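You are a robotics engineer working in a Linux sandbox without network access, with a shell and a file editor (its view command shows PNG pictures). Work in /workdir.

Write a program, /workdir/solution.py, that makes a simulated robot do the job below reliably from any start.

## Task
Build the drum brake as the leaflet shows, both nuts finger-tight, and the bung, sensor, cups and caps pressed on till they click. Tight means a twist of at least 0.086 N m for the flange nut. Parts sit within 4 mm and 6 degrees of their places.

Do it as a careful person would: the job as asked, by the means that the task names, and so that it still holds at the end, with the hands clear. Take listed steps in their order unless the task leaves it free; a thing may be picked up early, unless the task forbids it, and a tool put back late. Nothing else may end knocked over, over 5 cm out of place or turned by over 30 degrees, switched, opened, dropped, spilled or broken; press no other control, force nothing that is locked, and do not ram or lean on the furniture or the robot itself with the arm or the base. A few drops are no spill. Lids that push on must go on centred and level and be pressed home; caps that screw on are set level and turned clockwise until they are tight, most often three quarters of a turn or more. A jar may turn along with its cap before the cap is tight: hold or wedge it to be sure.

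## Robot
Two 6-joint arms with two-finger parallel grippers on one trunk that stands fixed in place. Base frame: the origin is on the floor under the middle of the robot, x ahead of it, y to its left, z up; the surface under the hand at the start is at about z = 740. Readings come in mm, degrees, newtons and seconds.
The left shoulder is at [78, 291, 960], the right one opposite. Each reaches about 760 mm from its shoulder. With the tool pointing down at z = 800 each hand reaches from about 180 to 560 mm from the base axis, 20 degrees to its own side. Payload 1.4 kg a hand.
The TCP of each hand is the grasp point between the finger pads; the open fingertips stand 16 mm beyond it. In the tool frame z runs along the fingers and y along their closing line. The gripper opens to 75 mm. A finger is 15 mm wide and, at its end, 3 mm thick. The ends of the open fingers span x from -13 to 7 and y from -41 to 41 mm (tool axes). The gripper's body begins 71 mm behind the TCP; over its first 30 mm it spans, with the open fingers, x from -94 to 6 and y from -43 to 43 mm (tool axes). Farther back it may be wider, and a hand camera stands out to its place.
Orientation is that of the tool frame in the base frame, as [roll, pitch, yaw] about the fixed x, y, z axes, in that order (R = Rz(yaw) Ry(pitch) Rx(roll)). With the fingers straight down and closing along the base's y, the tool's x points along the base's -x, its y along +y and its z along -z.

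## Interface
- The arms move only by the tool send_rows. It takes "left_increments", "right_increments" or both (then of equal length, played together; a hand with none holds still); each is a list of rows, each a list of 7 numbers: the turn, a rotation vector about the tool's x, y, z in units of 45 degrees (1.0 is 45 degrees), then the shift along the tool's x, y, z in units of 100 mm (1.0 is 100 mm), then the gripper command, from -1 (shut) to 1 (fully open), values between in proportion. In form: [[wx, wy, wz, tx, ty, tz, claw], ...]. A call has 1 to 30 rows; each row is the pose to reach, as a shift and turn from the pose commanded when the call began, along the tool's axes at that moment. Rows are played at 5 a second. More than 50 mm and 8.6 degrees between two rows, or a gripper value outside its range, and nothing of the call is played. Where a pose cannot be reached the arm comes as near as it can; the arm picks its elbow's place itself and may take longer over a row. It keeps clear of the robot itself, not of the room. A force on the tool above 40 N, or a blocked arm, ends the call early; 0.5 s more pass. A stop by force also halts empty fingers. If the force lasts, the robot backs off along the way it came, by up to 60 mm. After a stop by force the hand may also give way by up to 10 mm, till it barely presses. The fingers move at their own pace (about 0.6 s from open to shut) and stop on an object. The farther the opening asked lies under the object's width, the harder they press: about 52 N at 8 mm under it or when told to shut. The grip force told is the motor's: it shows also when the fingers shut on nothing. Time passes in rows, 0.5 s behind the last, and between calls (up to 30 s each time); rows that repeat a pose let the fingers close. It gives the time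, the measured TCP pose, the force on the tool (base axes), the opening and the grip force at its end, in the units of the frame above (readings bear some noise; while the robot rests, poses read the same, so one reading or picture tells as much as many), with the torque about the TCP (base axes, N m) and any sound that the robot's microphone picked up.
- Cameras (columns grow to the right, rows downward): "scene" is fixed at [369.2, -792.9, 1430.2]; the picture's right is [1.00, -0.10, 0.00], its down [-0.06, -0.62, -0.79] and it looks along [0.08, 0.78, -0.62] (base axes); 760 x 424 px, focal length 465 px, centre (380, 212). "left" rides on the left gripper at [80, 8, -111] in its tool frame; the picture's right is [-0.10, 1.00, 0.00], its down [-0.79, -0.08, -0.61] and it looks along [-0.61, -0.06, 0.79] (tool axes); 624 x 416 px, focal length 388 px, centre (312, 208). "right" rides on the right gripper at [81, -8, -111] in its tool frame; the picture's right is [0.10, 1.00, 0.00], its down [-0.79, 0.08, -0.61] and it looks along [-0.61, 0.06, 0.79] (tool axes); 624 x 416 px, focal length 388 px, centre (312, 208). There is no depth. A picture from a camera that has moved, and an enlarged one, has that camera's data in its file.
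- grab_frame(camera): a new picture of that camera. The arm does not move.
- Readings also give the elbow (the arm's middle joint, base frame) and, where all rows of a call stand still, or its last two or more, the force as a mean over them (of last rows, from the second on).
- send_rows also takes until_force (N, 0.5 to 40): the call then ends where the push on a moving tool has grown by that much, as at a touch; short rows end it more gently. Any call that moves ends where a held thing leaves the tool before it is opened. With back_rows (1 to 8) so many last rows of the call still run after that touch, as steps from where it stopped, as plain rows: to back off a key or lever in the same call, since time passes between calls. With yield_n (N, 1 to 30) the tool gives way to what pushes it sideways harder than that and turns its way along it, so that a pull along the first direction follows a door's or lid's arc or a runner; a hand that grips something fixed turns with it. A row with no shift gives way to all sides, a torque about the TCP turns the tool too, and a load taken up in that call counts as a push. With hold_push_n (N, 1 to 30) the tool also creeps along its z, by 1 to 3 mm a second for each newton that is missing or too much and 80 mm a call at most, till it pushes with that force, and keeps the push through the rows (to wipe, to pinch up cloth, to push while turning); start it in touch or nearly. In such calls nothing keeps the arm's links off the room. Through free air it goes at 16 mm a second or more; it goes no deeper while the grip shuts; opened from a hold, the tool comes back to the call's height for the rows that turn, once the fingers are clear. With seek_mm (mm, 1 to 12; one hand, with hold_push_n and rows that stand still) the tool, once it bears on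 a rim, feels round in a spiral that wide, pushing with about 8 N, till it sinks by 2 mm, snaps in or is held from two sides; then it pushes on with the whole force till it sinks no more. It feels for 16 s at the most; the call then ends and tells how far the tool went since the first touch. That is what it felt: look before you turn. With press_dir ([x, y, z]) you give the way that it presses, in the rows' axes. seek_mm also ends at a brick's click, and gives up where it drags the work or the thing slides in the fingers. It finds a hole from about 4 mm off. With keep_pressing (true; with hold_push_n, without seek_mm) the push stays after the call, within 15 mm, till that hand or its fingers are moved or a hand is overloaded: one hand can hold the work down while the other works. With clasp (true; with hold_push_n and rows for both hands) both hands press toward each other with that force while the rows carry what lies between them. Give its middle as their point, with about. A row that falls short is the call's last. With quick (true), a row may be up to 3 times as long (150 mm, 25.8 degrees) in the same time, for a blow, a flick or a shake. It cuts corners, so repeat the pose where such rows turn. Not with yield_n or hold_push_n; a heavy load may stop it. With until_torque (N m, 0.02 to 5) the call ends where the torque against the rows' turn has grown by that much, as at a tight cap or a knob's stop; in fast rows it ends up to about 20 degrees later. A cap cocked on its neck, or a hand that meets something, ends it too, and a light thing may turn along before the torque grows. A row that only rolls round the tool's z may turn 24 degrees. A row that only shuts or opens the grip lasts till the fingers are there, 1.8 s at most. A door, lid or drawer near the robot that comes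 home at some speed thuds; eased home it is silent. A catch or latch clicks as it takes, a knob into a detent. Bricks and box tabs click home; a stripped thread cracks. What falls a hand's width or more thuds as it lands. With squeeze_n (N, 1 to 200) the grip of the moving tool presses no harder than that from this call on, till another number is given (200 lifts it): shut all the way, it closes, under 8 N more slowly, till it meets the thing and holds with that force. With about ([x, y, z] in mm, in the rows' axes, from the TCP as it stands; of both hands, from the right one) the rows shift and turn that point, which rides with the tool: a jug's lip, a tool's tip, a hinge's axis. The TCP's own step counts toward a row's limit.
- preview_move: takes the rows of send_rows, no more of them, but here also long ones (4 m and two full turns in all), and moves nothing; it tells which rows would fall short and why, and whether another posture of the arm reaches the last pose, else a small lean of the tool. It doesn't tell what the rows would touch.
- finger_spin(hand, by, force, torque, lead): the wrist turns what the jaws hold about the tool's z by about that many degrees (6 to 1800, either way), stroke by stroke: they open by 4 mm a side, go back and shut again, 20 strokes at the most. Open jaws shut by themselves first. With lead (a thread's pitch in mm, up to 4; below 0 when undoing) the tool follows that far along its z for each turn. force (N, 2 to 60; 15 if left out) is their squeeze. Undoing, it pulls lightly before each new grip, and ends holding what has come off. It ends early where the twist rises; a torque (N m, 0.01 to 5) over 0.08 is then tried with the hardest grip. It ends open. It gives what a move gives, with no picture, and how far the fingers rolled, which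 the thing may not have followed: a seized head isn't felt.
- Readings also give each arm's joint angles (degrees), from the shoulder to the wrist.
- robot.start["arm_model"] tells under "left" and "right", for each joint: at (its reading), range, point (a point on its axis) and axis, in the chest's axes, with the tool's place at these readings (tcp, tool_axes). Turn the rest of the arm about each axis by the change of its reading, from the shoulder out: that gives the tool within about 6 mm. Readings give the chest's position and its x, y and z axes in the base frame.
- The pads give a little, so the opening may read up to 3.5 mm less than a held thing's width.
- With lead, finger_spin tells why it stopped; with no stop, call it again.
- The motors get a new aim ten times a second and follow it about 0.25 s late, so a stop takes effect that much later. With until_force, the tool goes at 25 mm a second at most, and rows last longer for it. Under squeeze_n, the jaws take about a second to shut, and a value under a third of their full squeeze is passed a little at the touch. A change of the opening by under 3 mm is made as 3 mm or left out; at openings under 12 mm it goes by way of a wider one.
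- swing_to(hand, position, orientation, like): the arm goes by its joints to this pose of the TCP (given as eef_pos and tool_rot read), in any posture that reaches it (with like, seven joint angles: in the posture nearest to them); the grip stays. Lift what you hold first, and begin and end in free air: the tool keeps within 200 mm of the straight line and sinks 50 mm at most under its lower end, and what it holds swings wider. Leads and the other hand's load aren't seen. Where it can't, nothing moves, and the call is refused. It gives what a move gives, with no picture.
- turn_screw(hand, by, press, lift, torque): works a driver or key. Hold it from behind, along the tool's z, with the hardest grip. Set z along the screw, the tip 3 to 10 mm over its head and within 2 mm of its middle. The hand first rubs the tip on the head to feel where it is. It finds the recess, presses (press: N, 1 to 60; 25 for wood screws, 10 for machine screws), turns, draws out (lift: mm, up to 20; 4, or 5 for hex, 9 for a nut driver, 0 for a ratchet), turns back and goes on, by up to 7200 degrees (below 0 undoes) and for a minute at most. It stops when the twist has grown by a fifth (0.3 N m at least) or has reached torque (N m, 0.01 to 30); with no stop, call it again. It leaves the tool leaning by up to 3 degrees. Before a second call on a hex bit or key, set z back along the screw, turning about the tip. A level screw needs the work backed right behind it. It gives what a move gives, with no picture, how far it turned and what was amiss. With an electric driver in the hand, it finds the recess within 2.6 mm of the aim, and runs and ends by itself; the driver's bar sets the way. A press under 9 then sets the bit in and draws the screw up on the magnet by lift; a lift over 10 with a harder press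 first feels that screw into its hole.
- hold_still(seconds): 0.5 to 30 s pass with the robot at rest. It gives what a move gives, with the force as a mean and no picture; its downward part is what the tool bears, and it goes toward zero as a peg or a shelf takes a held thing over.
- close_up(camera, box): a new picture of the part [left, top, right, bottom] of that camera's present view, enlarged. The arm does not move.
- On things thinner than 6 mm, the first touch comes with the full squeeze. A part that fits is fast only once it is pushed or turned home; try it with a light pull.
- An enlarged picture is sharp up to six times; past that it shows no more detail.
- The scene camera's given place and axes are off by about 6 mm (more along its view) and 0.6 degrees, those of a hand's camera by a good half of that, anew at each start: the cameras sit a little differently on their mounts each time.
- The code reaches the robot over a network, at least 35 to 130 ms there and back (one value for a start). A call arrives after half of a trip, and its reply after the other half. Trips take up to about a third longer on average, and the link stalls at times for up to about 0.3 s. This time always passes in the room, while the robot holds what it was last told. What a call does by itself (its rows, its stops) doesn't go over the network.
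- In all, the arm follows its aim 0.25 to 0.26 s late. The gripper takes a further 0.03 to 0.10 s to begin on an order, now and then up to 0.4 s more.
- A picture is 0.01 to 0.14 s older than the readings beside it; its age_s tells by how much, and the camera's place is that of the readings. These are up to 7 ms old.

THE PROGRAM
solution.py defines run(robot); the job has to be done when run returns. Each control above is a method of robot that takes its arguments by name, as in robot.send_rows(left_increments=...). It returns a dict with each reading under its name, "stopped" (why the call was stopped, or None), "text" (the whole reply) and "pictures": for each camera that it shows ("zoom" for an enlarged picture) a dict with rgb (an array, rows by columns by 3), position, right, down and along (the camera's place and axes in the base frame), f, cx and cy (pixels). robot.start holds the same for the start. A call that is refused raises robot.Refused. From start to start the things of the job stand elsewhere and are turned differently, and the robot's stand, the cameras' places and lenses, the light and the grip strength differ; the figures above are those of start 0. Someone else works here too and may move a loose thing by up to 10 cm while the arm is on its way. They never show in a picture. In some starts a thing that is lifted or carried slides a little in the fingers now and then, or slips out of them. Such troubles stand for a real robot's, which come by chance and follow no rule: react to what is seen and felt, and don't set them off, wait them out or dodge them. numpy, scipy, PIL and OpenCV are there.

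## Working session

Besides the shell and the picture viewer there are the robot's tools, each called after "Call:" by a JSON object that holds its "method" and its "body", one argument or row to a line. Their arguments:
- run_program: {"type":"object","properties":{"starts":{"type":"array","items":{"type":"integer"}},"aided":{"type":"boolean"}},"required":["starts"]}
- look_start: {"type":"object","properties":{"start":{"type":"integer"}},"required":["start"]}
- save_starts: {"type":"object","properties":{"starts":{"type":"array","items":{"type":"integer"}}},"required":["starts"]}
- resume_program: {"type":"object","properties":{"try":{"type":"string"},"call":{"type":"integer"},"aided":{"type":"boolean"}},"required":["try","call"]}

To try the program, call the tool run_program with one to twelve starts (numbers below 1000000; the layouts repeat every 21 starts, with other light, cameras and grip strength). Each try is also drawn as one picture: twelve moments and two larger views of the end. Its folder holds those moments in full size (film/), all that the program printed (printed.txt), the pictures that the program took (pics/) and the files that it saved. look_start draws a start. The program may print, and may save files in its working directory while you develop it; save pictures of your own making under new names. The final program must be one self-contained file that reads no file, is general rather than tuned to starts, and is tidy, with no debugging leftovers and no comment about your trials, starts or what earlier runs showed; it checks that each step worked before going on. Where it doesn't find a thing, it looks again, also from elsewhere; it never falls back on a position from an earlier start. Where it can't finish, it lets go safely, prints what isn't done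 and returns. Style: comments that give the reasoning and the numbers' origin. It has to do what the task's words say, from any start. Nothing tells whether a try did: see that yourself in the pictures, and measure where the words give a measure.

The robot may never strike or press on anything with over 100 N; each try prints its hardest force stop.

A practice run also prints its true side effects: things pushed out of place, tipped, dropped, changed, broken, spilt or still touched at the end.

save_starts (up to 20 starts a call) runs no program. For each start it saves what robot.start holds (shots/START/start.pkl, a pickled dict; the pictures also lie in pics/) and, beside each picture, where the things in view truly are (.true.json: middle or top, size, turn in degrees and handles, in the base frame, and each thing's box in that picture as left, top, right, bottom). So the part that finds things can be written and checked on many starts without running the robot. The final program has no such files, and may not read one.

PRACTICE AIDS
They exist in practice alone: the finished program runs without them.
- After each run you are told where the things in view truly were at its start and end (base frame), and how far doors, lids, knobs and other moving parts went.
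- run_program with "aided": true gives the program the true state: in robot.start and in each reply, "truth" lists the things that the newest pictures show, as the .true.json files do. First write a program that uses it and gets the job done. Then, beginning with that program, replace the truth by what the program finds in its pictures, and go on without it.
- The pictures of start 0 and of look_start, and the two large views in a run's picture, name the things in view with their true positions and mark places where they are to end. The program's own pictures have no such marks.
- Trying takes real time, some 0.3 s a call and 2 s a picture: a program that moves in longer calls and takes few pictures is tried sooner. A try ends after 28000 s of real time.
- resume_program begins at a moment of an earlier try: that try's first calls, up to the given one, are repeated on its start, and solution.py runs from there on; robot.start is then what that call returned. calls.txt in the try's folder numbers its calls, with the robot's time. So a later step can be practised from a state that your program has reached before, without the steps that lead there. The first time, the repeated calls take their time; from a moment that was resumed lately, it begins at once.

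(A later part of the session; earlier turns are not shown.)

```bash
cd /workdir/dev; cat src/70_job.py
```

```text
# ---------------------------------------------------------------- the job

ATTEMPTS = 14        # at one step; a part that has fallen on its head needs five of them
DOWN = 3.2           # a seated part may seem this high; one that is caught on a pin or rim is 6 mm high or more
ON_THREAD = 9.0      # a nut that stands on its stud's thread is 6.5 mm high
PITCH = 1.25         # of the M8 studs
LAST_ROLL = -108.0   # where a stroke on a nut ends, just short of the wrist's limit
TIGHT = 0.22         # N m: the task's 0.086, the wrist's friction of up to 0.07, and some to spare


def spin_pose(arm, nut, tilt, roll):
    """The tool's pose on a nut at this place, with the fingertips well above its flange."""
    x, y, _ = nut[:3, 3] - AXES[arm.side]
    return (shift(*nut[:3, 3] + 9 * UP) @ turn(z=np.degrees(np.arctan2(y, x))) @ turn(y=-tilt) @ turn(z=roll)
            @ turn(y=180) @ shift(z=-14))


def strokes_for(arms, stud):
    """The arm, its tilt and its strokes' span for a nut on this stud.

    Strokes by a multiple of 60 degrees meet the flats again. The wrist stands 44 mm beside the tool's axis, so that long
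    ones take more reach. The pads put up with a lean of a few degrees."""
    for tilt, span, arm in product(range(16), (180, 120, 60), arms):
        if (tilt <= 2 or span == 60) and all(arm.strain(spin_pose(arm, stud, tilt, LAST_ROLL + roll)) < np.inf
                                             for roll in range(0, span + 1, 15)):
            return arm, tilt, span
    raise Mishap("its stud is out of reach")


class Job:
    """Moves the parts and builds the brake."""

    def __init__(self, robot):
        self.scene = Scene(robot)
        self.finder = Finder(self.scene)
        self.plan = None   # the latest one

    # ------------------------------------------------------------ taking and leaving

    def go(self, arm, goal):
        self.scene.use(arm)
        if not arm.travel(goal):
            self.scene.failures.append(goal)
            raise Mishap("the hand didn't get there")

    def pick(self, thing, plan):
        """Takes a part and lifts it, unless it lies so far from where it was believed that the plan no longer holds."""
        scene, arm, grasp, self.plan = self.scene, plan.arm, plan.grasp, plan

        def goal(lift, out=1):
            return shift(*plan.way_in * out + lift * UP) @ thing.pose @ plan.first @ grasp.tool

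        def give_up(reason):
            if thing.holder:
                thing.pose, thing.holder, arm.load = thing.place @ inv(plan.first), None, None
            scene.failures.append(goal(0, 0))
            arm.open_to(plan.openings[0])
            for lift in (3, above):
                arm.glide(goal(lift), 10)
            self.finder.lose(thing, True)
            raise Mishap(reason)

        arm.set_width(plan.openings[0])
        above = thing.corners[:, 2].max() + 6 - apply(goal(0), FINGER_SIDE)[:, 2].min()
        self.go(arm, goal(above + 12) @ shift(z=-22))   # back along the tool, so that a tilted camera has it in view
        if scene.look(arm, [thing], thing.corners, NUDGED) < SEEN:
            self.finder.mirages.append((thing.kind, thing.middle))
            self.finder.lose(thing, False)
            raise Mishap("it isn't where it was seen")
        if norm(thing.corners - apply(plan.start, thing.kind.shape.corners)).max() > 12:
            return False
        arm.glide(goal(above))
        scene.look(arm, [thing], thing.corners)
        arm.settle(goal(above), 3, 4)
        for out in (1, 0) if plan.way_in.any() else (0,):
            if arm.glide(arm.steady(goal(0.5, out), 1), 5, until_force=TOUCH) and arm.short_of(goal(0, out)) > 3.5:
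                give_up("something is in the fingers' way")
        arm.settle(goal(0, 0), 2, 0.9)
        arm.open_to(0)
        if not -4.5 < arm.width - grasp.grip.width < 2:
            give_up("the fingers didn't get hold of it")
        # The fingers have pushed it into line; along them it is where it was seen.
        point, start, plan.start = grasp.grip.point, arm.tool, thing.pose
        held = apply(inv(start) @ thing.pose @ plan.first, point) * (1, 0, 1)
        thing.restart(shift(*held - apply(inv(grasp.tool), point)) @ inv(grasp.tool), 1, 0.3, 1, 0.7, 1, 0.7)
        thing.holder, arm.load, arm.gripped = arm, thing, arm.width
        for lift, step in ((2, 10), (40, 20)) if plan.way_out.any() else ((40, 20),):
            raised = shift(*plan.way_out + lift * UP) @ start
            if arm.glide(raised, step, until_force=PULL) and arm.short_of(raised) > 12:
                give_up("it is stuck")
        scene.look(arm, [thing], thing.corners, SLID)
        return True

    def release(self, thing, plan, fall):
        arm, place = plan.arm, thing.place
        self.scene.belief.tie(thing.rows, thing.slope(), spread(0.5, 0.5, 0.7, 1, 1, 0.5))
        thing.pose, thing.holder, arm.load = shift(z=-fall) @ place @ inv(plan.last), None, None
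        thing.belief.tie(thing.rows, thing.belief.widen(thing.rows, carry(plan.last)), np.zeros((6, 6)))
        arm.open_to(plan.openings[1])
        arm.glide(shift(z=45) @ arm.tool, 15)

    def set_down(self, thing, plan):
        """Stands a held part on the table. The touch tells the height better than the arm does."""
        scene, arm = self.scene, plan.arm

        def goal(lift):
            return shift(z=lift) @ plan.goal @ plan.last @ inv(thing.pose)

        self.go(arm, goal(20))
        scene.look(arm, [scene.plate, thing], None, SLID)
        arm.glide(goal(6), 8)
        arm.glide(arm.steady(goal(-10), 1), 4, until_force=6)
        self.release(thing, plan, 0)
        thing.restart(levelled(thing.pose, plan.goal), 3, 3, 0.3, 0.2, 0.2, 3)
        scene.look(arm, [thing], thing.corners)

    # ------------------------------------------------------------ fitting

    def carriers(self, kind, seat):
        """The seated parts whose pins it goes onto, each with its pin's place in the plate's frame."""
        return [(thing, np.array([x, y, seat[2] + kind.travel])) for carrier, x, y in kind.pegs
                for thing in self.scene.things if thing.kind is carrier and norm(np.subtract((x, y), seat[:2])) < kind.size]

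    def seat_of(self, kind, seat):
        """Where a part belongs: as in the leaflet, but following the pins that it goes onto."""
        plate, pose = self.scene.plate.pose, shift(*seat)
        pins = [(pin, apply(inv(plate) @ thing.pose, pin - thing.seat)) for thing, pin in self.carriers(kind, seat)]
        if pins:
            drawn, found = (np.array(points) * (1, 1, 0) for points in zip(*pins))
            lines = [complex(*(points[-1] - points[0])[:2]) for points in (drawn, found)]
            yaw = np.angle(lines[1] * lines[0].conjugate(), deg=True)
            pose = shift(*found.mean(0)) @ turn(z=yaw) @ shift(*-drawn.mean(0)) @ pose
        return plate @ pose

    def sits(self, thing, seat, height):
        """Whether all of a part is within the task's 4 mm of its seat, no higher than this, and level. For a small one,
        its axis tells."""
        kind, off = thing.kind, inv(self.seat_of(thing.kind, seat)) @ thing.pose
        points = kind.shape.corners if kind.size > 20 else np.outer((0, 2), kind.middle)
        misses = [apply(off @ turned, points) - points for turned in kind.turns(360)]
        return ((kind.size < 20 or lean(off) < 4)
                and any(norm(miss[:, :2]).max() < 4 and np.abs(miss[:, 2]).max() < height for miss in misses))

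    def push_home(self, thing):
        """Presses on a part's top with the shut fingers. Tells whether it clicked."""
        scene, arm = self.scene, self.scene.arm
        rot = shift(*-arm.tool[:3, 3]) @ arm.tool
        tip = min(apply(rot, FINGER_SIDE), key=lambda point: point[2])

        def goal(lift):
            return shift(*apply(thing.pose, (0, 0, 2 * thing.kind.middle[2])) - tip + lift * UP) @ rot

        arm.open_to(18 if thing.kind is CUP else 0)   # a cup's rim is pressed on both sides of the pin
        arm.glide(goal(8))
        scene.look(arm, [scene.plate, thing], thing.corners)
        arm.glide(goal(-2), 3)
        clicked = arm.press()
        arm.glide(goal(30), 15)
        return clicked

    def screw_home(self, thing, seat):
        """Spins a nut that stands on its stud down, stroke by stroke, till it is tight on its seat."""
        scene, trim = self.scene, np.zeros(3)
        arm, tilt, span = strokes_for(scene.arms, self.seat_of(NUT, seat))

        def height():
            return (thing.pose - self.seat_of(NUT, seat))[2, 3]

        def goal(roll, lift=0.0):
            return spin_pose(arm, shift(z=max(height(), 0) + lift) @ self.seat_of(NUT, seat), tilt, roll)

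        def rolled():
            return stance_of(arm.side, arm.tool @ inv(arm.bend))[5]

        def roll_to(last, step, **options):
            rolls = np.linspace(rolled(), last, int(np.ceil(abs(last - rolled()) / step)) + 1)[1:]
            return arm.send([shift(*trim) @ pose_of(arm.side, arm.stance_for(goal(roll))) for roll in (*rolls, last)],
                            quick=step > ROW_TURN, **options)

        def resists():
            """A stop may come from the joints' friction, so the twist is read at rest. It grows by 0.02 N m a degree."""
            for _ in range(4):
                if rolled() > LAST_ROLL - 2:
                    arm.send([arm.command @ turn(z=4)] * 3)
                if arm.twist > TIGHT:
                    return True
            return False

        first = LAST_ROLL + span
        arm.set_width(23)
        self.go(arm, goal(first, 20))
        scene.look(arm, [scene.plate, thing], thing.corners)
        arm.glide(goal(first), 5, until_force=TOUCH)
        trim += (arm.command - arm.reading)[:3, 3]
        for stroke in range(1, 10 * 360 // span):   # it takes six turns
            trim += np.clip(0.5 * (goal(first) - arm.tool)[:3, 3], -1.5, 1.5)
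            arm.open_to(0)
            near = height() < 1 + PITCH * span / 360
            tight = near and stroke > 1 and arm.twist > TIGHT / 2 and resists()
            for _ in range(12):
                if tight or rolled() < LAST_ROLL + 10 or not roll_to(LAST_ROLL, 7 if near else 15, until_torque=0.13):
                    break
                tight = resists()
            arm.open_to(23)
            turned = first - rolled()
            thing.pose = shift(z=-min(PITCH * turned / 360, max(height(), 0))) @ thing.pose @ turn(z=-turned)
            thing.doubt(0.05, 0.05, 0.2, 0.05, 0.05, 10)
            if not tight:
                roll_to(first, 15)
            if near or tight or stroke * span % 360 == 0:
                scene.look(arm, [scene.plate, thing], thing.corners)
            if tight:
                break
        arm.glide(shift(z=30) @ arm.tool, 10)
        thing.fast = tight and height() < 2.5
        if not thing.fast and height() < 4:   # too far down the thread to be taken off
            raise Mishap("it isn't tight yet")

    def put(self, thing, plan, seat):
        """Lowers a held part onto its seat by eye, presses it home if it is to click, and lets it go."""
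        scene, arm, kind = self.scene, plan.arm, thing.kind
        carriers = list(dict.fromkeys(thing for thing, _ in self.carriers(kind, seat)))

        def goal(lift):
            tool = shift(z=lift) @ self.seat_of(kind, seat) @ plan.last @ inv(thing.pose)
            return arm.steady(tool, np.degrees(0.4 / kind.size), thing.pose[:3, 3])

        def look():
            points = np.r_[thing.corners, apply(self.seat_of(kind, seat) @ plan.last, kind.shape.corners)]
            return scene.look(arm, [scene.plate, *carriers, thing], points, SLID)

        def height():
            return (thing.place - self.seat_of(kind, seat))[2, 3]

        def aside():
            return norm((thing.place - self.seat_of(kind, seat))[:2, 3])

        def has_room():
            width, last = plan.grasp.grip.width, goal(kind.drop)
            return (arm.strain(last, 4, 5) < np.inf
                    and clearance(last, Site(scene, thing, plan.goal, True).points, width, width + 2) > -1)

        for carrier in carriers:   # they have some play
            carrier.doubt(0.3, 0.3, 0.05, 0.05, 0.05, 0.3)
        self.go(arm, goal(kind.travel + 16))
        arm.sounds = ""
        scene.look(arm, [scene.plate, *carriers, thing], None, SLID)
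        for attempt in range(6):
            arm.glide(goal(kind.travel + 4), 8)
            if look() < 0.3 or not has_room():
                raise Mishap("it has slid too far in the fingers")
            arm.wriggle(goal(kind.travel - 5), 1 + 0.3 * attempt, 9)
            look()
            if height() < kind.travel - 2 or kind.clicks and aside() < 0.9:
                break
            arm.glide(goal(kind.travel + 14), 8)
        else:
            scene.failures.append(goal(kind.drop))
            raise Mishap("it doesn't go onto its seat")
        if not kind.clicks or height() > 6:
            arm.glide(goal(kind.drop + 2), 6, until_force=12)
            for attempt in range(4):
                if attempt and not kind.fastens and height() > kind.drop + 3:
                    arm.seek()
                else:
                    arm.wriggle(goal(kind.drop - 2), 0.8, 6, 0.5, thing.middle)
                look()
                if (aside() < 1.5 or kind.screws) and (kind.clicks or height() < kind.drop + 3):
                    break
        thing.fast = kind.clicks and arm.press(28)
        arm.ease()
        look()
        self.release(thing, plan, 0 if kind.fastens and not thing.fast else height())
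        seen = scene.look(arm, [scene.plate, thing], thing.corners, SLID) > 0.55
        if seen and kind.clicks and not thing.fast and self.sits(thing, seat, kind.travel):
            thing.fast = self.push_home(thing)
        if not (thing.fast or seen and self.sits(thing, seat, ON_THREAD if kind.screws else DOWN) or self.finder.confirm(thing, SLID)):
            self.finder.lose(thing, True)
            raise Mishap("it didn't stay on its seat")

    # ------------------------------------------------------------ step by step

    def loose(self, kind):
        return [thing for thing in self.scene.things if thing.kind is kind and not thing.seat]

    def empty_hand(self):
        """Puts down what is still held after a mishap, or takes note that it has fallen."""
        for thing in [thing for thing in self.scene.things if thing.holder]:
            if thing.holder.load:
                self.set_down(thing, plan_retreat(self.scene, thing, self.plan))
            else:
                self.finder.lose(thing, True)

    def advance(self, kind, seat):
        """Makes the next move that brings a part of this kind nearer to this seat."""
        scene, goal = self.scene, shift(z=kind.drop) @ self.seat_of(kind, seat)
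        plans = [(plan_step(scene, thing, goal), thing) for thing in self.loose(kind)]
        # What has fallen on the plate may be in the way, so it goes first.
        plan, thing = min([one for one in plans if one[0]], default=(None, None),
                          key=lambda one: (not scene.on_plate(one[1].middle), one[0].cost))
        if not plan:
            plan, thing = plan_way_out(scene, plans[0][1])
        if not plan:   # it may have been seen wrongly
            self.finder.mirages.append((kind, thing.middle))
            self.finder.lose(thing, True)
            raise Mishap("there is no way to take it")
        if self.pick(thing, plan):
            if plan.goal is goal:
                self.put(thing, plan, seat)
            else:
                self.set_down(thing, plan)

    def fit(self, kind, seat):
        """Brings a part of this kind to this seat, whatever happens on the way. Tells whether it worked."""
        for _ in range(ATTEMPTS):
            try:
                self.empty_hand()
                if not self.loose(kind) and kind not in self.finder.clues:
                    self.finder.look_for(kind)
                for lost in list(self.finder.clues):
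                    self.finder.look_for(lost)
                for thing in self.loose(kind):
                    if kind.screws and self.sits(thing, seat, ON_THREAD):
                        self.screw_home(thing, seat)
                    if thing.fast if kind.fastens else self.sits(thing, seat, DOWN):
                        thing.seat = seat
                        return True
                if not self.loose(kind):
                    break
                self.advance(kind, seat)
            except Mishap as mishap:
                print(f"{kind.name}: {mishap}")
        return False

    def open_steps(self):
        done = [(thing.kind, thing.seat) for thing in self.scene.things]
        return [(kind, seat) for kind in STEPS for seat in kind.seats if (kind, seat) not in done]

    def build(self):
        """Takes the steps in their order, as far as they work."""
        self.finder.find_plate()
        self.finder.survey()
        for kind, seat in self.open_steps():
            if not self.fit(kind, seat):
                raise Mishap(f"the {kind.name} couldn't be fitted")

    def withdraw(self):
        """Leaves the hands empty and clear of the work."""
        arm = self.scene.arm
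        with suppress(Mishap):
            self.empty_hand()
        with suppress(Mishap):
            if arm.load:
                arm.load = None
                arm.open_to(arm.width + 10)
            self.scene.park(arm)


def run(robot):
    job = Job(robot)
    try:
        job.build()
    except Mishap as mishap:
        print(f"Stopped: {mishap}.")
    finally:
        job.withdraw()
    left = [kind.name for kind, _ in job.open_steps()]
    print(f"Not fitted: {', '.join(left)}." if left else "The brake is built.")
```

```bash
cd /workdir/dev; cat src/40_arm.py
```

```text
# ---------------------------------------------------------------- what is believed, and how surely

class Belief:
    """One Kalman filter for the errors of both arms and of all things, which keep their estimates themselves."""

    def __init__(self):
        self.cov, self.members = np.zeros((0, 0)), []

    def join(self, member, cov):
        """Takes a member in and tells its rows."""
        self.members.append(member)
        self.cov = block_diag(self.cov, cov)
        return slice(len(self.cov) - len(cov), len(self.cov))

    def widen(self, rows, slope):
        """A slope by some rows as one by all of them."""
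        full = np.zeros((len(slope), len(self.cov)))
        full[:, rows] = slope
        return full

    def learn(self, slope, step, before, after):
        """Passes on that a quantity with this slope has moved by a step, and its covariance from before to after."""
        gain = np.linalg.solve(before, slope @ self.cov).T
        for member in self.members:
            member.correct(gain[member.rows] @ step)
        self.cov -= gain @ (before - after) @ gain.T
        self.cov = (self.cov + self.cov.T) / 2

    def tie(self, rows, slope, noise):
        """From now on these rows' error is what the slope makes of the present errors, plus noise."""
        self.cov[rows] = slope @ self.cov
        self.cov[:, rows] = self.cov @ slope.T
        self.cov[rows, rows] += noise


# ---------------------------------------------------------------- the arms
# The links' sizes come from robot.start["arm_model"] and from readings at many poses. Each arm turns about an upright
# axis; shoulder, elbow and wrist pitch work in that plane; then the wrist leans sideways and rolls.

AXES = dict(left=np.array([60.0, 300.0, 960.0]), right=np.array([60.0, -300.0, 960.0]))
UPPER_ARM, FOREARM, WRIST_LINK, SHOULDER_OUT = 264.0, 252.3, 74.0, 20.0
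WRIST_TO_TOOL = turn(y=180) @ shift(44.3, 0, 166.3)
STRETCH = 511.0          # from shoulder to wrist; a straighter elbow no longer follows well
ROW_SHIFT, ROW_TURN = 42.0, 7.5   # a little under what one row may do
# The first joint's link trails its motor by this much, as pictures of the plate showed, and the others' by less.
BACKLASH = np.array([0.14, 0.04, 0.0, 0.0, 0.0, 0.0])
GIVE = 0.7               # mm that the aim lies beyond the reading for each newton that the tool presses with
TOUCH = 9.0              # N; friction and the heaviest part's weight show as up to 7
PULL = 20.0              # N; what doesn't come along with this much is stuck


class Mishap(Exception):
    """Something went wrong with a part, which has to be found and taken anew."""


def stance_of(side, pose):
    """A tool pose as the arm's azimuth, its wrist's distance out from and up from the shoulder, tilt, lean and roll."""
    wrist = pose @ inv(WRIST_TO_TOOL)
    x, y, z = wrist[:3, 3] - AXES[side]
    azimuth = np.degrees(np.arctan2(y, x))
    rot = turn(z=-azimuth) @ wrist
    tilt = -np.arctan2(rot[0, 2], rot[2, 2])
    return np.array([azimuth, np.hypot(x, y) - SHOULDER_OUT - WRIST_LINK * np.sin(tilt), z + WRIST_LINK * np.cos(tilt),
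                     *np.degrees([tilt, np.arcsin(-rot[1, 2]), np.arctan2(rot[1, 0], rot[1, 1])])])


def pose_of(side, stance):
    azimuth, out, up, tilt, sideways, roll = stance
    return (shift(*AXES[side]) @ turn(z=azimuth) @ shift(SHOULDER_OUT + out, 0, up) @ turn(y=-tilt)
            @ shift(z=-WRIST_LINK) @ turn(x=sideways) @ turn(z=roll) @ WRIST_TO_TOOL)


def joints_of(stance):
    azimuth, out, up, tilt, sideways, roll = stance
    bend = np.arccos(np.clip((out ** 2 + up ** 2 - UPPER_ARM ** 2 - FOREARM ** 2) / (2 * UPPER_ARM * FOREARM), -1, 0.9995))
    shoulder = np.arctan2(out, up) - np.arctan2(FOREARM * np.sin(bend), UPPER_ARM + FOREARM * np.cos(bend))
    shoulder, bend = np.degrees([shoulder, bend])
    return np.array([azimuth, shoulder, bend, 180 - tilt - shoulder - bend, sideways, roll])


def stance_at(joints):
    azimuth, shoulder, bend, pitch, sideways, roll = joints
    angles, links = np.radians([shoulder, shoulder + bend]), np.array([UPPER_ARM, FOREARM])
    return np.array([azimuth, links @ np.sin(angles), links @ np.cos(angles), 180 - shoulder - bend - pitch, sideways, roll])


def in_reach(stance, stretch=STRETCH):
    return np.r_[stance[0], min(stance[1], np.sqrt(max(stretch ** 2 - stance[2] ** 2, 0))), stance[2:]]


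def between(first, last, step=ROW_SHIFT):
    """Poses along the straight way from one pose to another."""
    way, spin = last[:3, 3] - first[:3, 3], to_twist(inv(first) @ last)[3:]
    count = int(max(norm(way) / step, norm(spin) / ROW_TURN)) + 1
    return [shift(*way * share) @ first @ turn(*spin * share) for share in np.arange(1, count + 1) / count]


class Arm:
    """One arm. Its true joints are the readings plus slowly changing offsets plus the play of the moment."""

    def __init__(self, robot, side, belief):
        self.robot, self.side, self.belief = robot, side, belief
        self.offset, self.play, self.bend = np.zeros(6), np.zeros(6), np.eye(4)
        # The task tells of 2 to 6 degrees at the hand; pictures of the plate put nearly all of it in the wrist.
        self.rows = belief.join(self, block_diag(spread(0.4, 1.0, 1.4, 2.5, 2, 3), spread(0.1, *[0.05] * 5),
                                                 spread(2, 1.5, 5, 0.3, 0.6, 0.3)))
        self.read(robot.start)
        self.command, self.claw, self.sounds = self.reading, 1.0, ""
        self.load, self.gripped = None, 0.0   # the thing in the fingers, and their opening when they took it
        data = robot.start["pictures"][side]
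        camera = shift(*data["position"])
        camera[:3, :3] = Rotation.from_matrix(np.c_[data["right"], data["down"], data["along"]]).as_matrix()
        self.mount = inv(self.reading) @ camera
        self.calibrate(Picture(data, None))

    def correct(self, change):
        self.offset, self.play = self.offset + change[:6], self.play + change[6:12]
        self.bend = self.bend @ from_twist(change[12:])

    def read(self, reply):
        self.reading = shift(*reply[self.side + "_eef_pos"])
        self.reading[:3, :3] = Rotation.from_euler("xyz", reply[self.side + "_tool_rot"], degrees=True).as_matrix()
        self.joints = joints_of(stance_of(self.side, self.reading))
        self.width, self.force = reply[self.side + "_width"], np.array(reply[self.side + "_force"])
        self.twist = -self.reading[:3, 2] @ reply[self.side + "_ft_torque"]   # against a clockwise roll

    def follow(self, reply):
        """Takes a reply's readings in. Whatever has moved is less sure than before."""
        before, was, force = self.joints, self.reading, self.force
        self.read(reply)
        self.sounds += str(reply.get("heard") or "")
        moved, far = self.joints - before, norm(self.reading[:3, 3] - was[:3, 3])
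        far += 3 * norm(to_twist(inv(was) @ self.reading)[3:])
        kept = np.exp(-far / np.array([6, 6, 6, 30, 30, 6]))
        self.play = np.clip(self.play * np.where(BACKLASH > 0, 1, kept) - moved * (BACKLASH > 0),
                            -np.maximum(BACKLASH, np.abs(self.play)), np.maximum(BACKLASH, np.abs(self.play)))
        # A push bends the joints, by about 0.2 mm at the tool for each newton.
        bent = spread(0.01, 0.02, 0.03, 0.04, 0.02, 0) * max(norm(self.force - force) - 2, 0) ** 2
        noise = block_diag(spread(0.03, 0.05, 0.05, 0.1, 0.1, 0.1) * far / 200,
                           spread(0.05, 0.03, 0.04, 0.08, 0.08, 0.1) * (1 - kept ** 2) + bent, np.zeros((6, 6)))
        self.belief.tie(self.rows, self.belief.widen(self.rows, np.diag(np.r_[[1] * 6, kept, [1] * 6])), noise)

    def tool_at(self, joints):
        return pose_of(self.side, stance_at(joints + self.offset + self.play)) @ self.bend

    @property
    def tool(self):
        """The tool's true pose, as far as it is known."""
        return self.tool_at(self.joints)

    @property
    def camera(self):
        return self.tool @ self.mount

    def short_of(self, goal):
        return norm((goal - self.tool)[:3, 3])

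    def slope(self):
        """How the tool's true pose changes with the filter's errors."""
        back = inv(self.tool)
        by_joint = np.array([to_twist(back @ self.tool_at(self.joints + step)) / 0.01 for step in 0.01 * np.eye(6)]).T
        return self.belief.widen(self.rows, np.c_[by_joint, by_joint, np.eye(6)])

    def stance_for(self, goal):
        """The stance that will be read when the tool truly is at the goal; longer than the arm if that is too far."""
        stance = stance_of(self.side, goal @ inv(self.bend))
        joints = joints_of(stance)
        return stance + stance_at(joints - self.offset) - stance_at(joints)

    def strain(self, goal, short=0, over=0):
        """How awkward a true pose is for the arm: small in the middle of its ranges, infinite beyond them, unless it
        may fall so far short, or turn so far into the wrist's margins."""
        stance = self.stance_for(goal)
        _, _, bend, pitch, sideways, roll = joints_of(stance)
        stretch = norm(stance[1:3])
        # The wrist pitches to 88 degrees from a line that is 14 degrees off the forearm's, and rolls to 118.
        if stretch > STRETCH + short or bend > 140 or max(abs(pitch - 14) - 82, abs(sideways) - 70, abs(roll) - 112) > over:
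            return np.inf
        return np.square([max(stretch - 470, 0) / 25, max(stretch - 498, 0) / 6, roll / 90, sideways / 40]).sum()

    def act(self, control, aim=None, **arguments):
        """Calls one of the robot's moves. Tells why it stopped, if it didn't get to its aim."""
        try:
            reply = control(**arguments)
        except self.robot.Refused as refusal:
            raise Mishap(f"a move was refused: {refusal}") from None
        self.follow(reply)
        stopped = reply["stopped"] or ("out of reach" if "out of reach" in reply["text"] else None)
        self.command = self.reading if stopped else shift(*-GIVE * self.force) @ self.reading if aim is None else aim
        if self.load and self.width < 0.5 * self.gripped:
            self.load = None
            raise Mishap("it has slipped out of the fingers")
        return stopped

    def send(self, commands, **options):
        """Plays commanded poses, with more rows between them where one wouldn't do."""
        if not options.get("quick"):
            commands = [pose for first, last in zip([self.command] + commands, commands) for pose in between(first, last)]
        # The motors swing past their aim for half a second after a brisk step, and the readings with them.
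        before, last = (joints_of(stance_of(self.side, pose)) for pose in ([self.command] + commands)[-2:])
        commands = commands + commands[-1:] * int(np.digitize(np.abs(last - before).max(), (0.01, 0.7, 1.5)))
        for first in range(0, len(commands), 30):
            some = commands[first:first + 30]
            steps = [to_twist(inv(self.command) @ pose) for pose in some]
            options[self.side + "_increments"] = [[*map(float, np.r_[step[3:] / 45, step[:3] / 100, self.claw])] for step in steps]
            stopped = self.act(self.robot.send_rows, some[-1], **options)
            if stopped:
                return stopped
        return None

    def set_width(self, width):
        """Sets the opening that goes with the next rows."""
        self.claw = float(np.clip(width / 37.5 - 1, -1, 1))

    def open_to(self, width):
        self.set_width(width)
        self.send([self.command])

    def aim_for(self, goal):
        """The command for a true pose, as a step from the present one, so that the present sag is made up for."""
        way = joints_of(self.stance_for(goal)) - self.joints - self.play
        slack = (BACKLASH * np.sign(way) + self.play) * np.minimum(np.abs(way) / 0.05, 1) * (BACKLASH > 0)
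        wanted = pose_of(self.side, stance_at(self.joints + way + slack))
        aim = shift(*(wanted[:3, 3] - self.reading[:3, 3])) @ self.command
        aim[:3, :3] = wanted[:3, :3] @ self.reading[:3, :3].T @ self.command[:3, :3]
        return pose_of(self.side, in_reach(stance_of(self.side, aim), STRETCH + 4))

    def steady(self, goal, within, point=(0, 0, 0)):
        """The same goal for a point of the tool, without turning if it is only by so little: the wrist sticks most."""
        if norm(to_twist(inv(self.tool) @ goal)[3:]) > within:
            return goal
        return shift(*apply(goal, point) - apply(self.tool, point)) @ self.tool

    def glide(self, goal, step=ROW_SHIFT, **options):
        """Goes straight to a true pose."""
        return self.send(between(self.command, self.aim_for(goal), step), **options)

    def settle(self, goal, across=1.0, up=1.0):
        """Nudges the tool to a true pose. The joints stick and slip, so that full steps would only swing round it."""
        for share in (0.8, 0.6, 0.6, 0.5, 0.5):
            miss, spin = (goal - self.tool)[:3, 3], to_twist(inv(self.tool) @ goal)[3:]
            if norm(miss[:2]) < across and abs(miss[2]) < up and norm(spin) < 1.5 or norm(self.force) > TOUCH:
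                break
            self.glide(shift(*share * miss) @ self.tool @ turn(*share * spin * (norm(spin) > 1.5)))

    def wriggle(self, goal, radius, rows, twist=0.0, about=None):
        """Goes to a true pose in dying circles, which free the joints of their friction and let a bevel find its way."""
        first, last = self.command, self.aim_for(goal)
        pivot = last[:3, 3] if about is None else last[:3, 3] + about - goal[:3, 3]
        commands = []
        for row in range(1, rows + 1):
            size, angle = min(2 * (1 - row / rows), 1), 2.2 * row
            drop = (first[2, 3] - last[2, 3]) * max(1 - 1.5 * row / rows, 0)
            commands.append(shift(*pivot + (size * radius * np.cos(angle), size * radius * np.sin(angle), drop))
                            @ turn(z=size * twist * np.sin(1.5 * row)) @ shift(*-pivot) @ last)
        return self.send(commands)

    def seek(self):
        """Has the robot feel round for the hole that a held part has missed."""
        self.act(self.robot.send_rows, hold_push_n=8, seek_mm=5, press_dir=[*map(float, -self.reading[2, :3])],
                 **{self.side + "_increments": [[0] * 6 + [self.claw]] * 3})

    def press(self, most=37.0):
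        """Presses down till a click is heard, then eases off. The robot stops at 40 N; push fits take up to 30."""
        start = self.command
        while "snap" not in self.sounds and self.force[2] < most and start[2, 3] - self.command[2, 3] < 50:
            # The soft arm also pushes sideways, which would jam the part: give way to that.
            step = np.r_[0.2 * self.force[:2], -np.clip(0.5 * (most - self.force[2]), 2, 7)]
            if self.send(between(self.command, shift(*step) @ self.command, 2.5)):
                break
        self.ease(start)
        return "snap" in self.sounds

    def ease(self, above=None):
        """Takes the push off the tool, on the way back to a command from before the push."""
        above = self.command if above is None else above
        for _ in range(5):
            if abs(self.force[2]) < 3.5:
                break
            aim = above.copy()
            aim[2, 3] = self.command[2, 3] + 0.75 * self.force[2]
            self.send(between(self.command, aim, 6))

    def travel(self, goal):
        """Goes to a true pose over the plate's pins, and higher if something is in the way. Tells whether it got there."""
        if norm(to_twist(inv(self.command) @ self.reading)[3:]) > 2:   # the robot has changed its aim by itself
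            self.command = self.reading
        for clear in (FLOOR + 55, FLOOR + 85):
            if not self.send(self.way_over(goal, clear)) or self.short_of(goal) < 15:
                return True
        return False

    def way_over(self, goal, clear):
        """Commands that go up, over and down, with the hand and its load above the given height on the way over."""
        body = np.r_[hand_shape(75).corners, apply(self.load.pose, self.load.kind.shape.corners) if self.load else np.zeros((0, 3))]

        def raised(stance):
            return in_reach(stance + (0, 0, max(clear - apply(pose_of(self.side, stance), body)[:, 2].min(), 0), 0, 0, 0))

        def drawn_in(stance):
            return stance - (0, max(norm(pose_of(self.side, stance)[:2, 3] - AXES[self.side][:2]) - 550, 0), 0, 0, 0, 0)

        first, last = stance_of(self.side, self.command), in_reach(self.stance_for(goal))
        corners = [raised(first), raised(last)]
        # The leaflet stands behind the plate: a wide swing keeps well inside of it.
        if abs(first[0] - last[0]) > 8:
            corners[1:1] = [drawn_in(stance) for stance in corners]
        way = [raised(a + (b - a) * share) for a, b in zip(corners, corners[1:])
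               for share in np.linspace(0, 1, 2 + int(np.abs((b - a) / (3, 36, 36, 5, 6, 6)).max()))]
        # Repeated poses keep the arm, which follows a quarter of a second late, from cutting the two corners.
        return [pose_of(self.side, stance) for stance in way[:1] + way + way[-1:] + [last]]

    def picture(self, box=None):
        reply = (self.robot.grab_frame(camera=self.side) if box is None
                 else self.robot.close_up(camera=self.side, box=[float(edge) for edge in box]))
        return Picture(next(iter(reply["pictures"].values())), self.white)

    def picture_of(self, points):
        """A picture that is enlarged round these points, but not beyond the detail that the shapes are true to."""
        pixels, size = self.lens.project(apply(inv(self.camera), points)), self.lens.size
        low, high = np.clip(pixels.min(0) - 20, 0, size), np.clip(pixels.max(0) + 20, 0, size)
        half = size / 2 * max(((high - low) / size).max(), 0.4)
        middle = np.clip((low + high) / 2, half, size - half)
        return self.picture([*middle - half, *middle + half] if half[0] < 0.4 * size[0] else None)

    def hand(self):
        """The hand as its camera sees it."""
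        return hand_shape(round(self.width, 1)).at(inv(self.mount))

    def calibrate(self, picture):
        """Finds the camera's true place from the open fingers, and its colour cast from the table."""
        colours = picture.rgb[picture.covered(self.hand()) == 0]
        bright = colours.sum(1, dtype=int)
        self.white = picture.white = np.median(colours[bright > 0.8 * np.percentile(bright, 90)], 0)
        self.lens = picture
        cov = carry(self.mount) @ spread(3, 3, 3, 0.35, 0.35, 0.35) @ carry(self.mount).T
        fit = fit_shape(picture, hand_shape(round(self.width, 1)), inv(self.mount), cov)
        if fit and fit.quality > 0.5:
            self.mount = inv(fit.pose)
```

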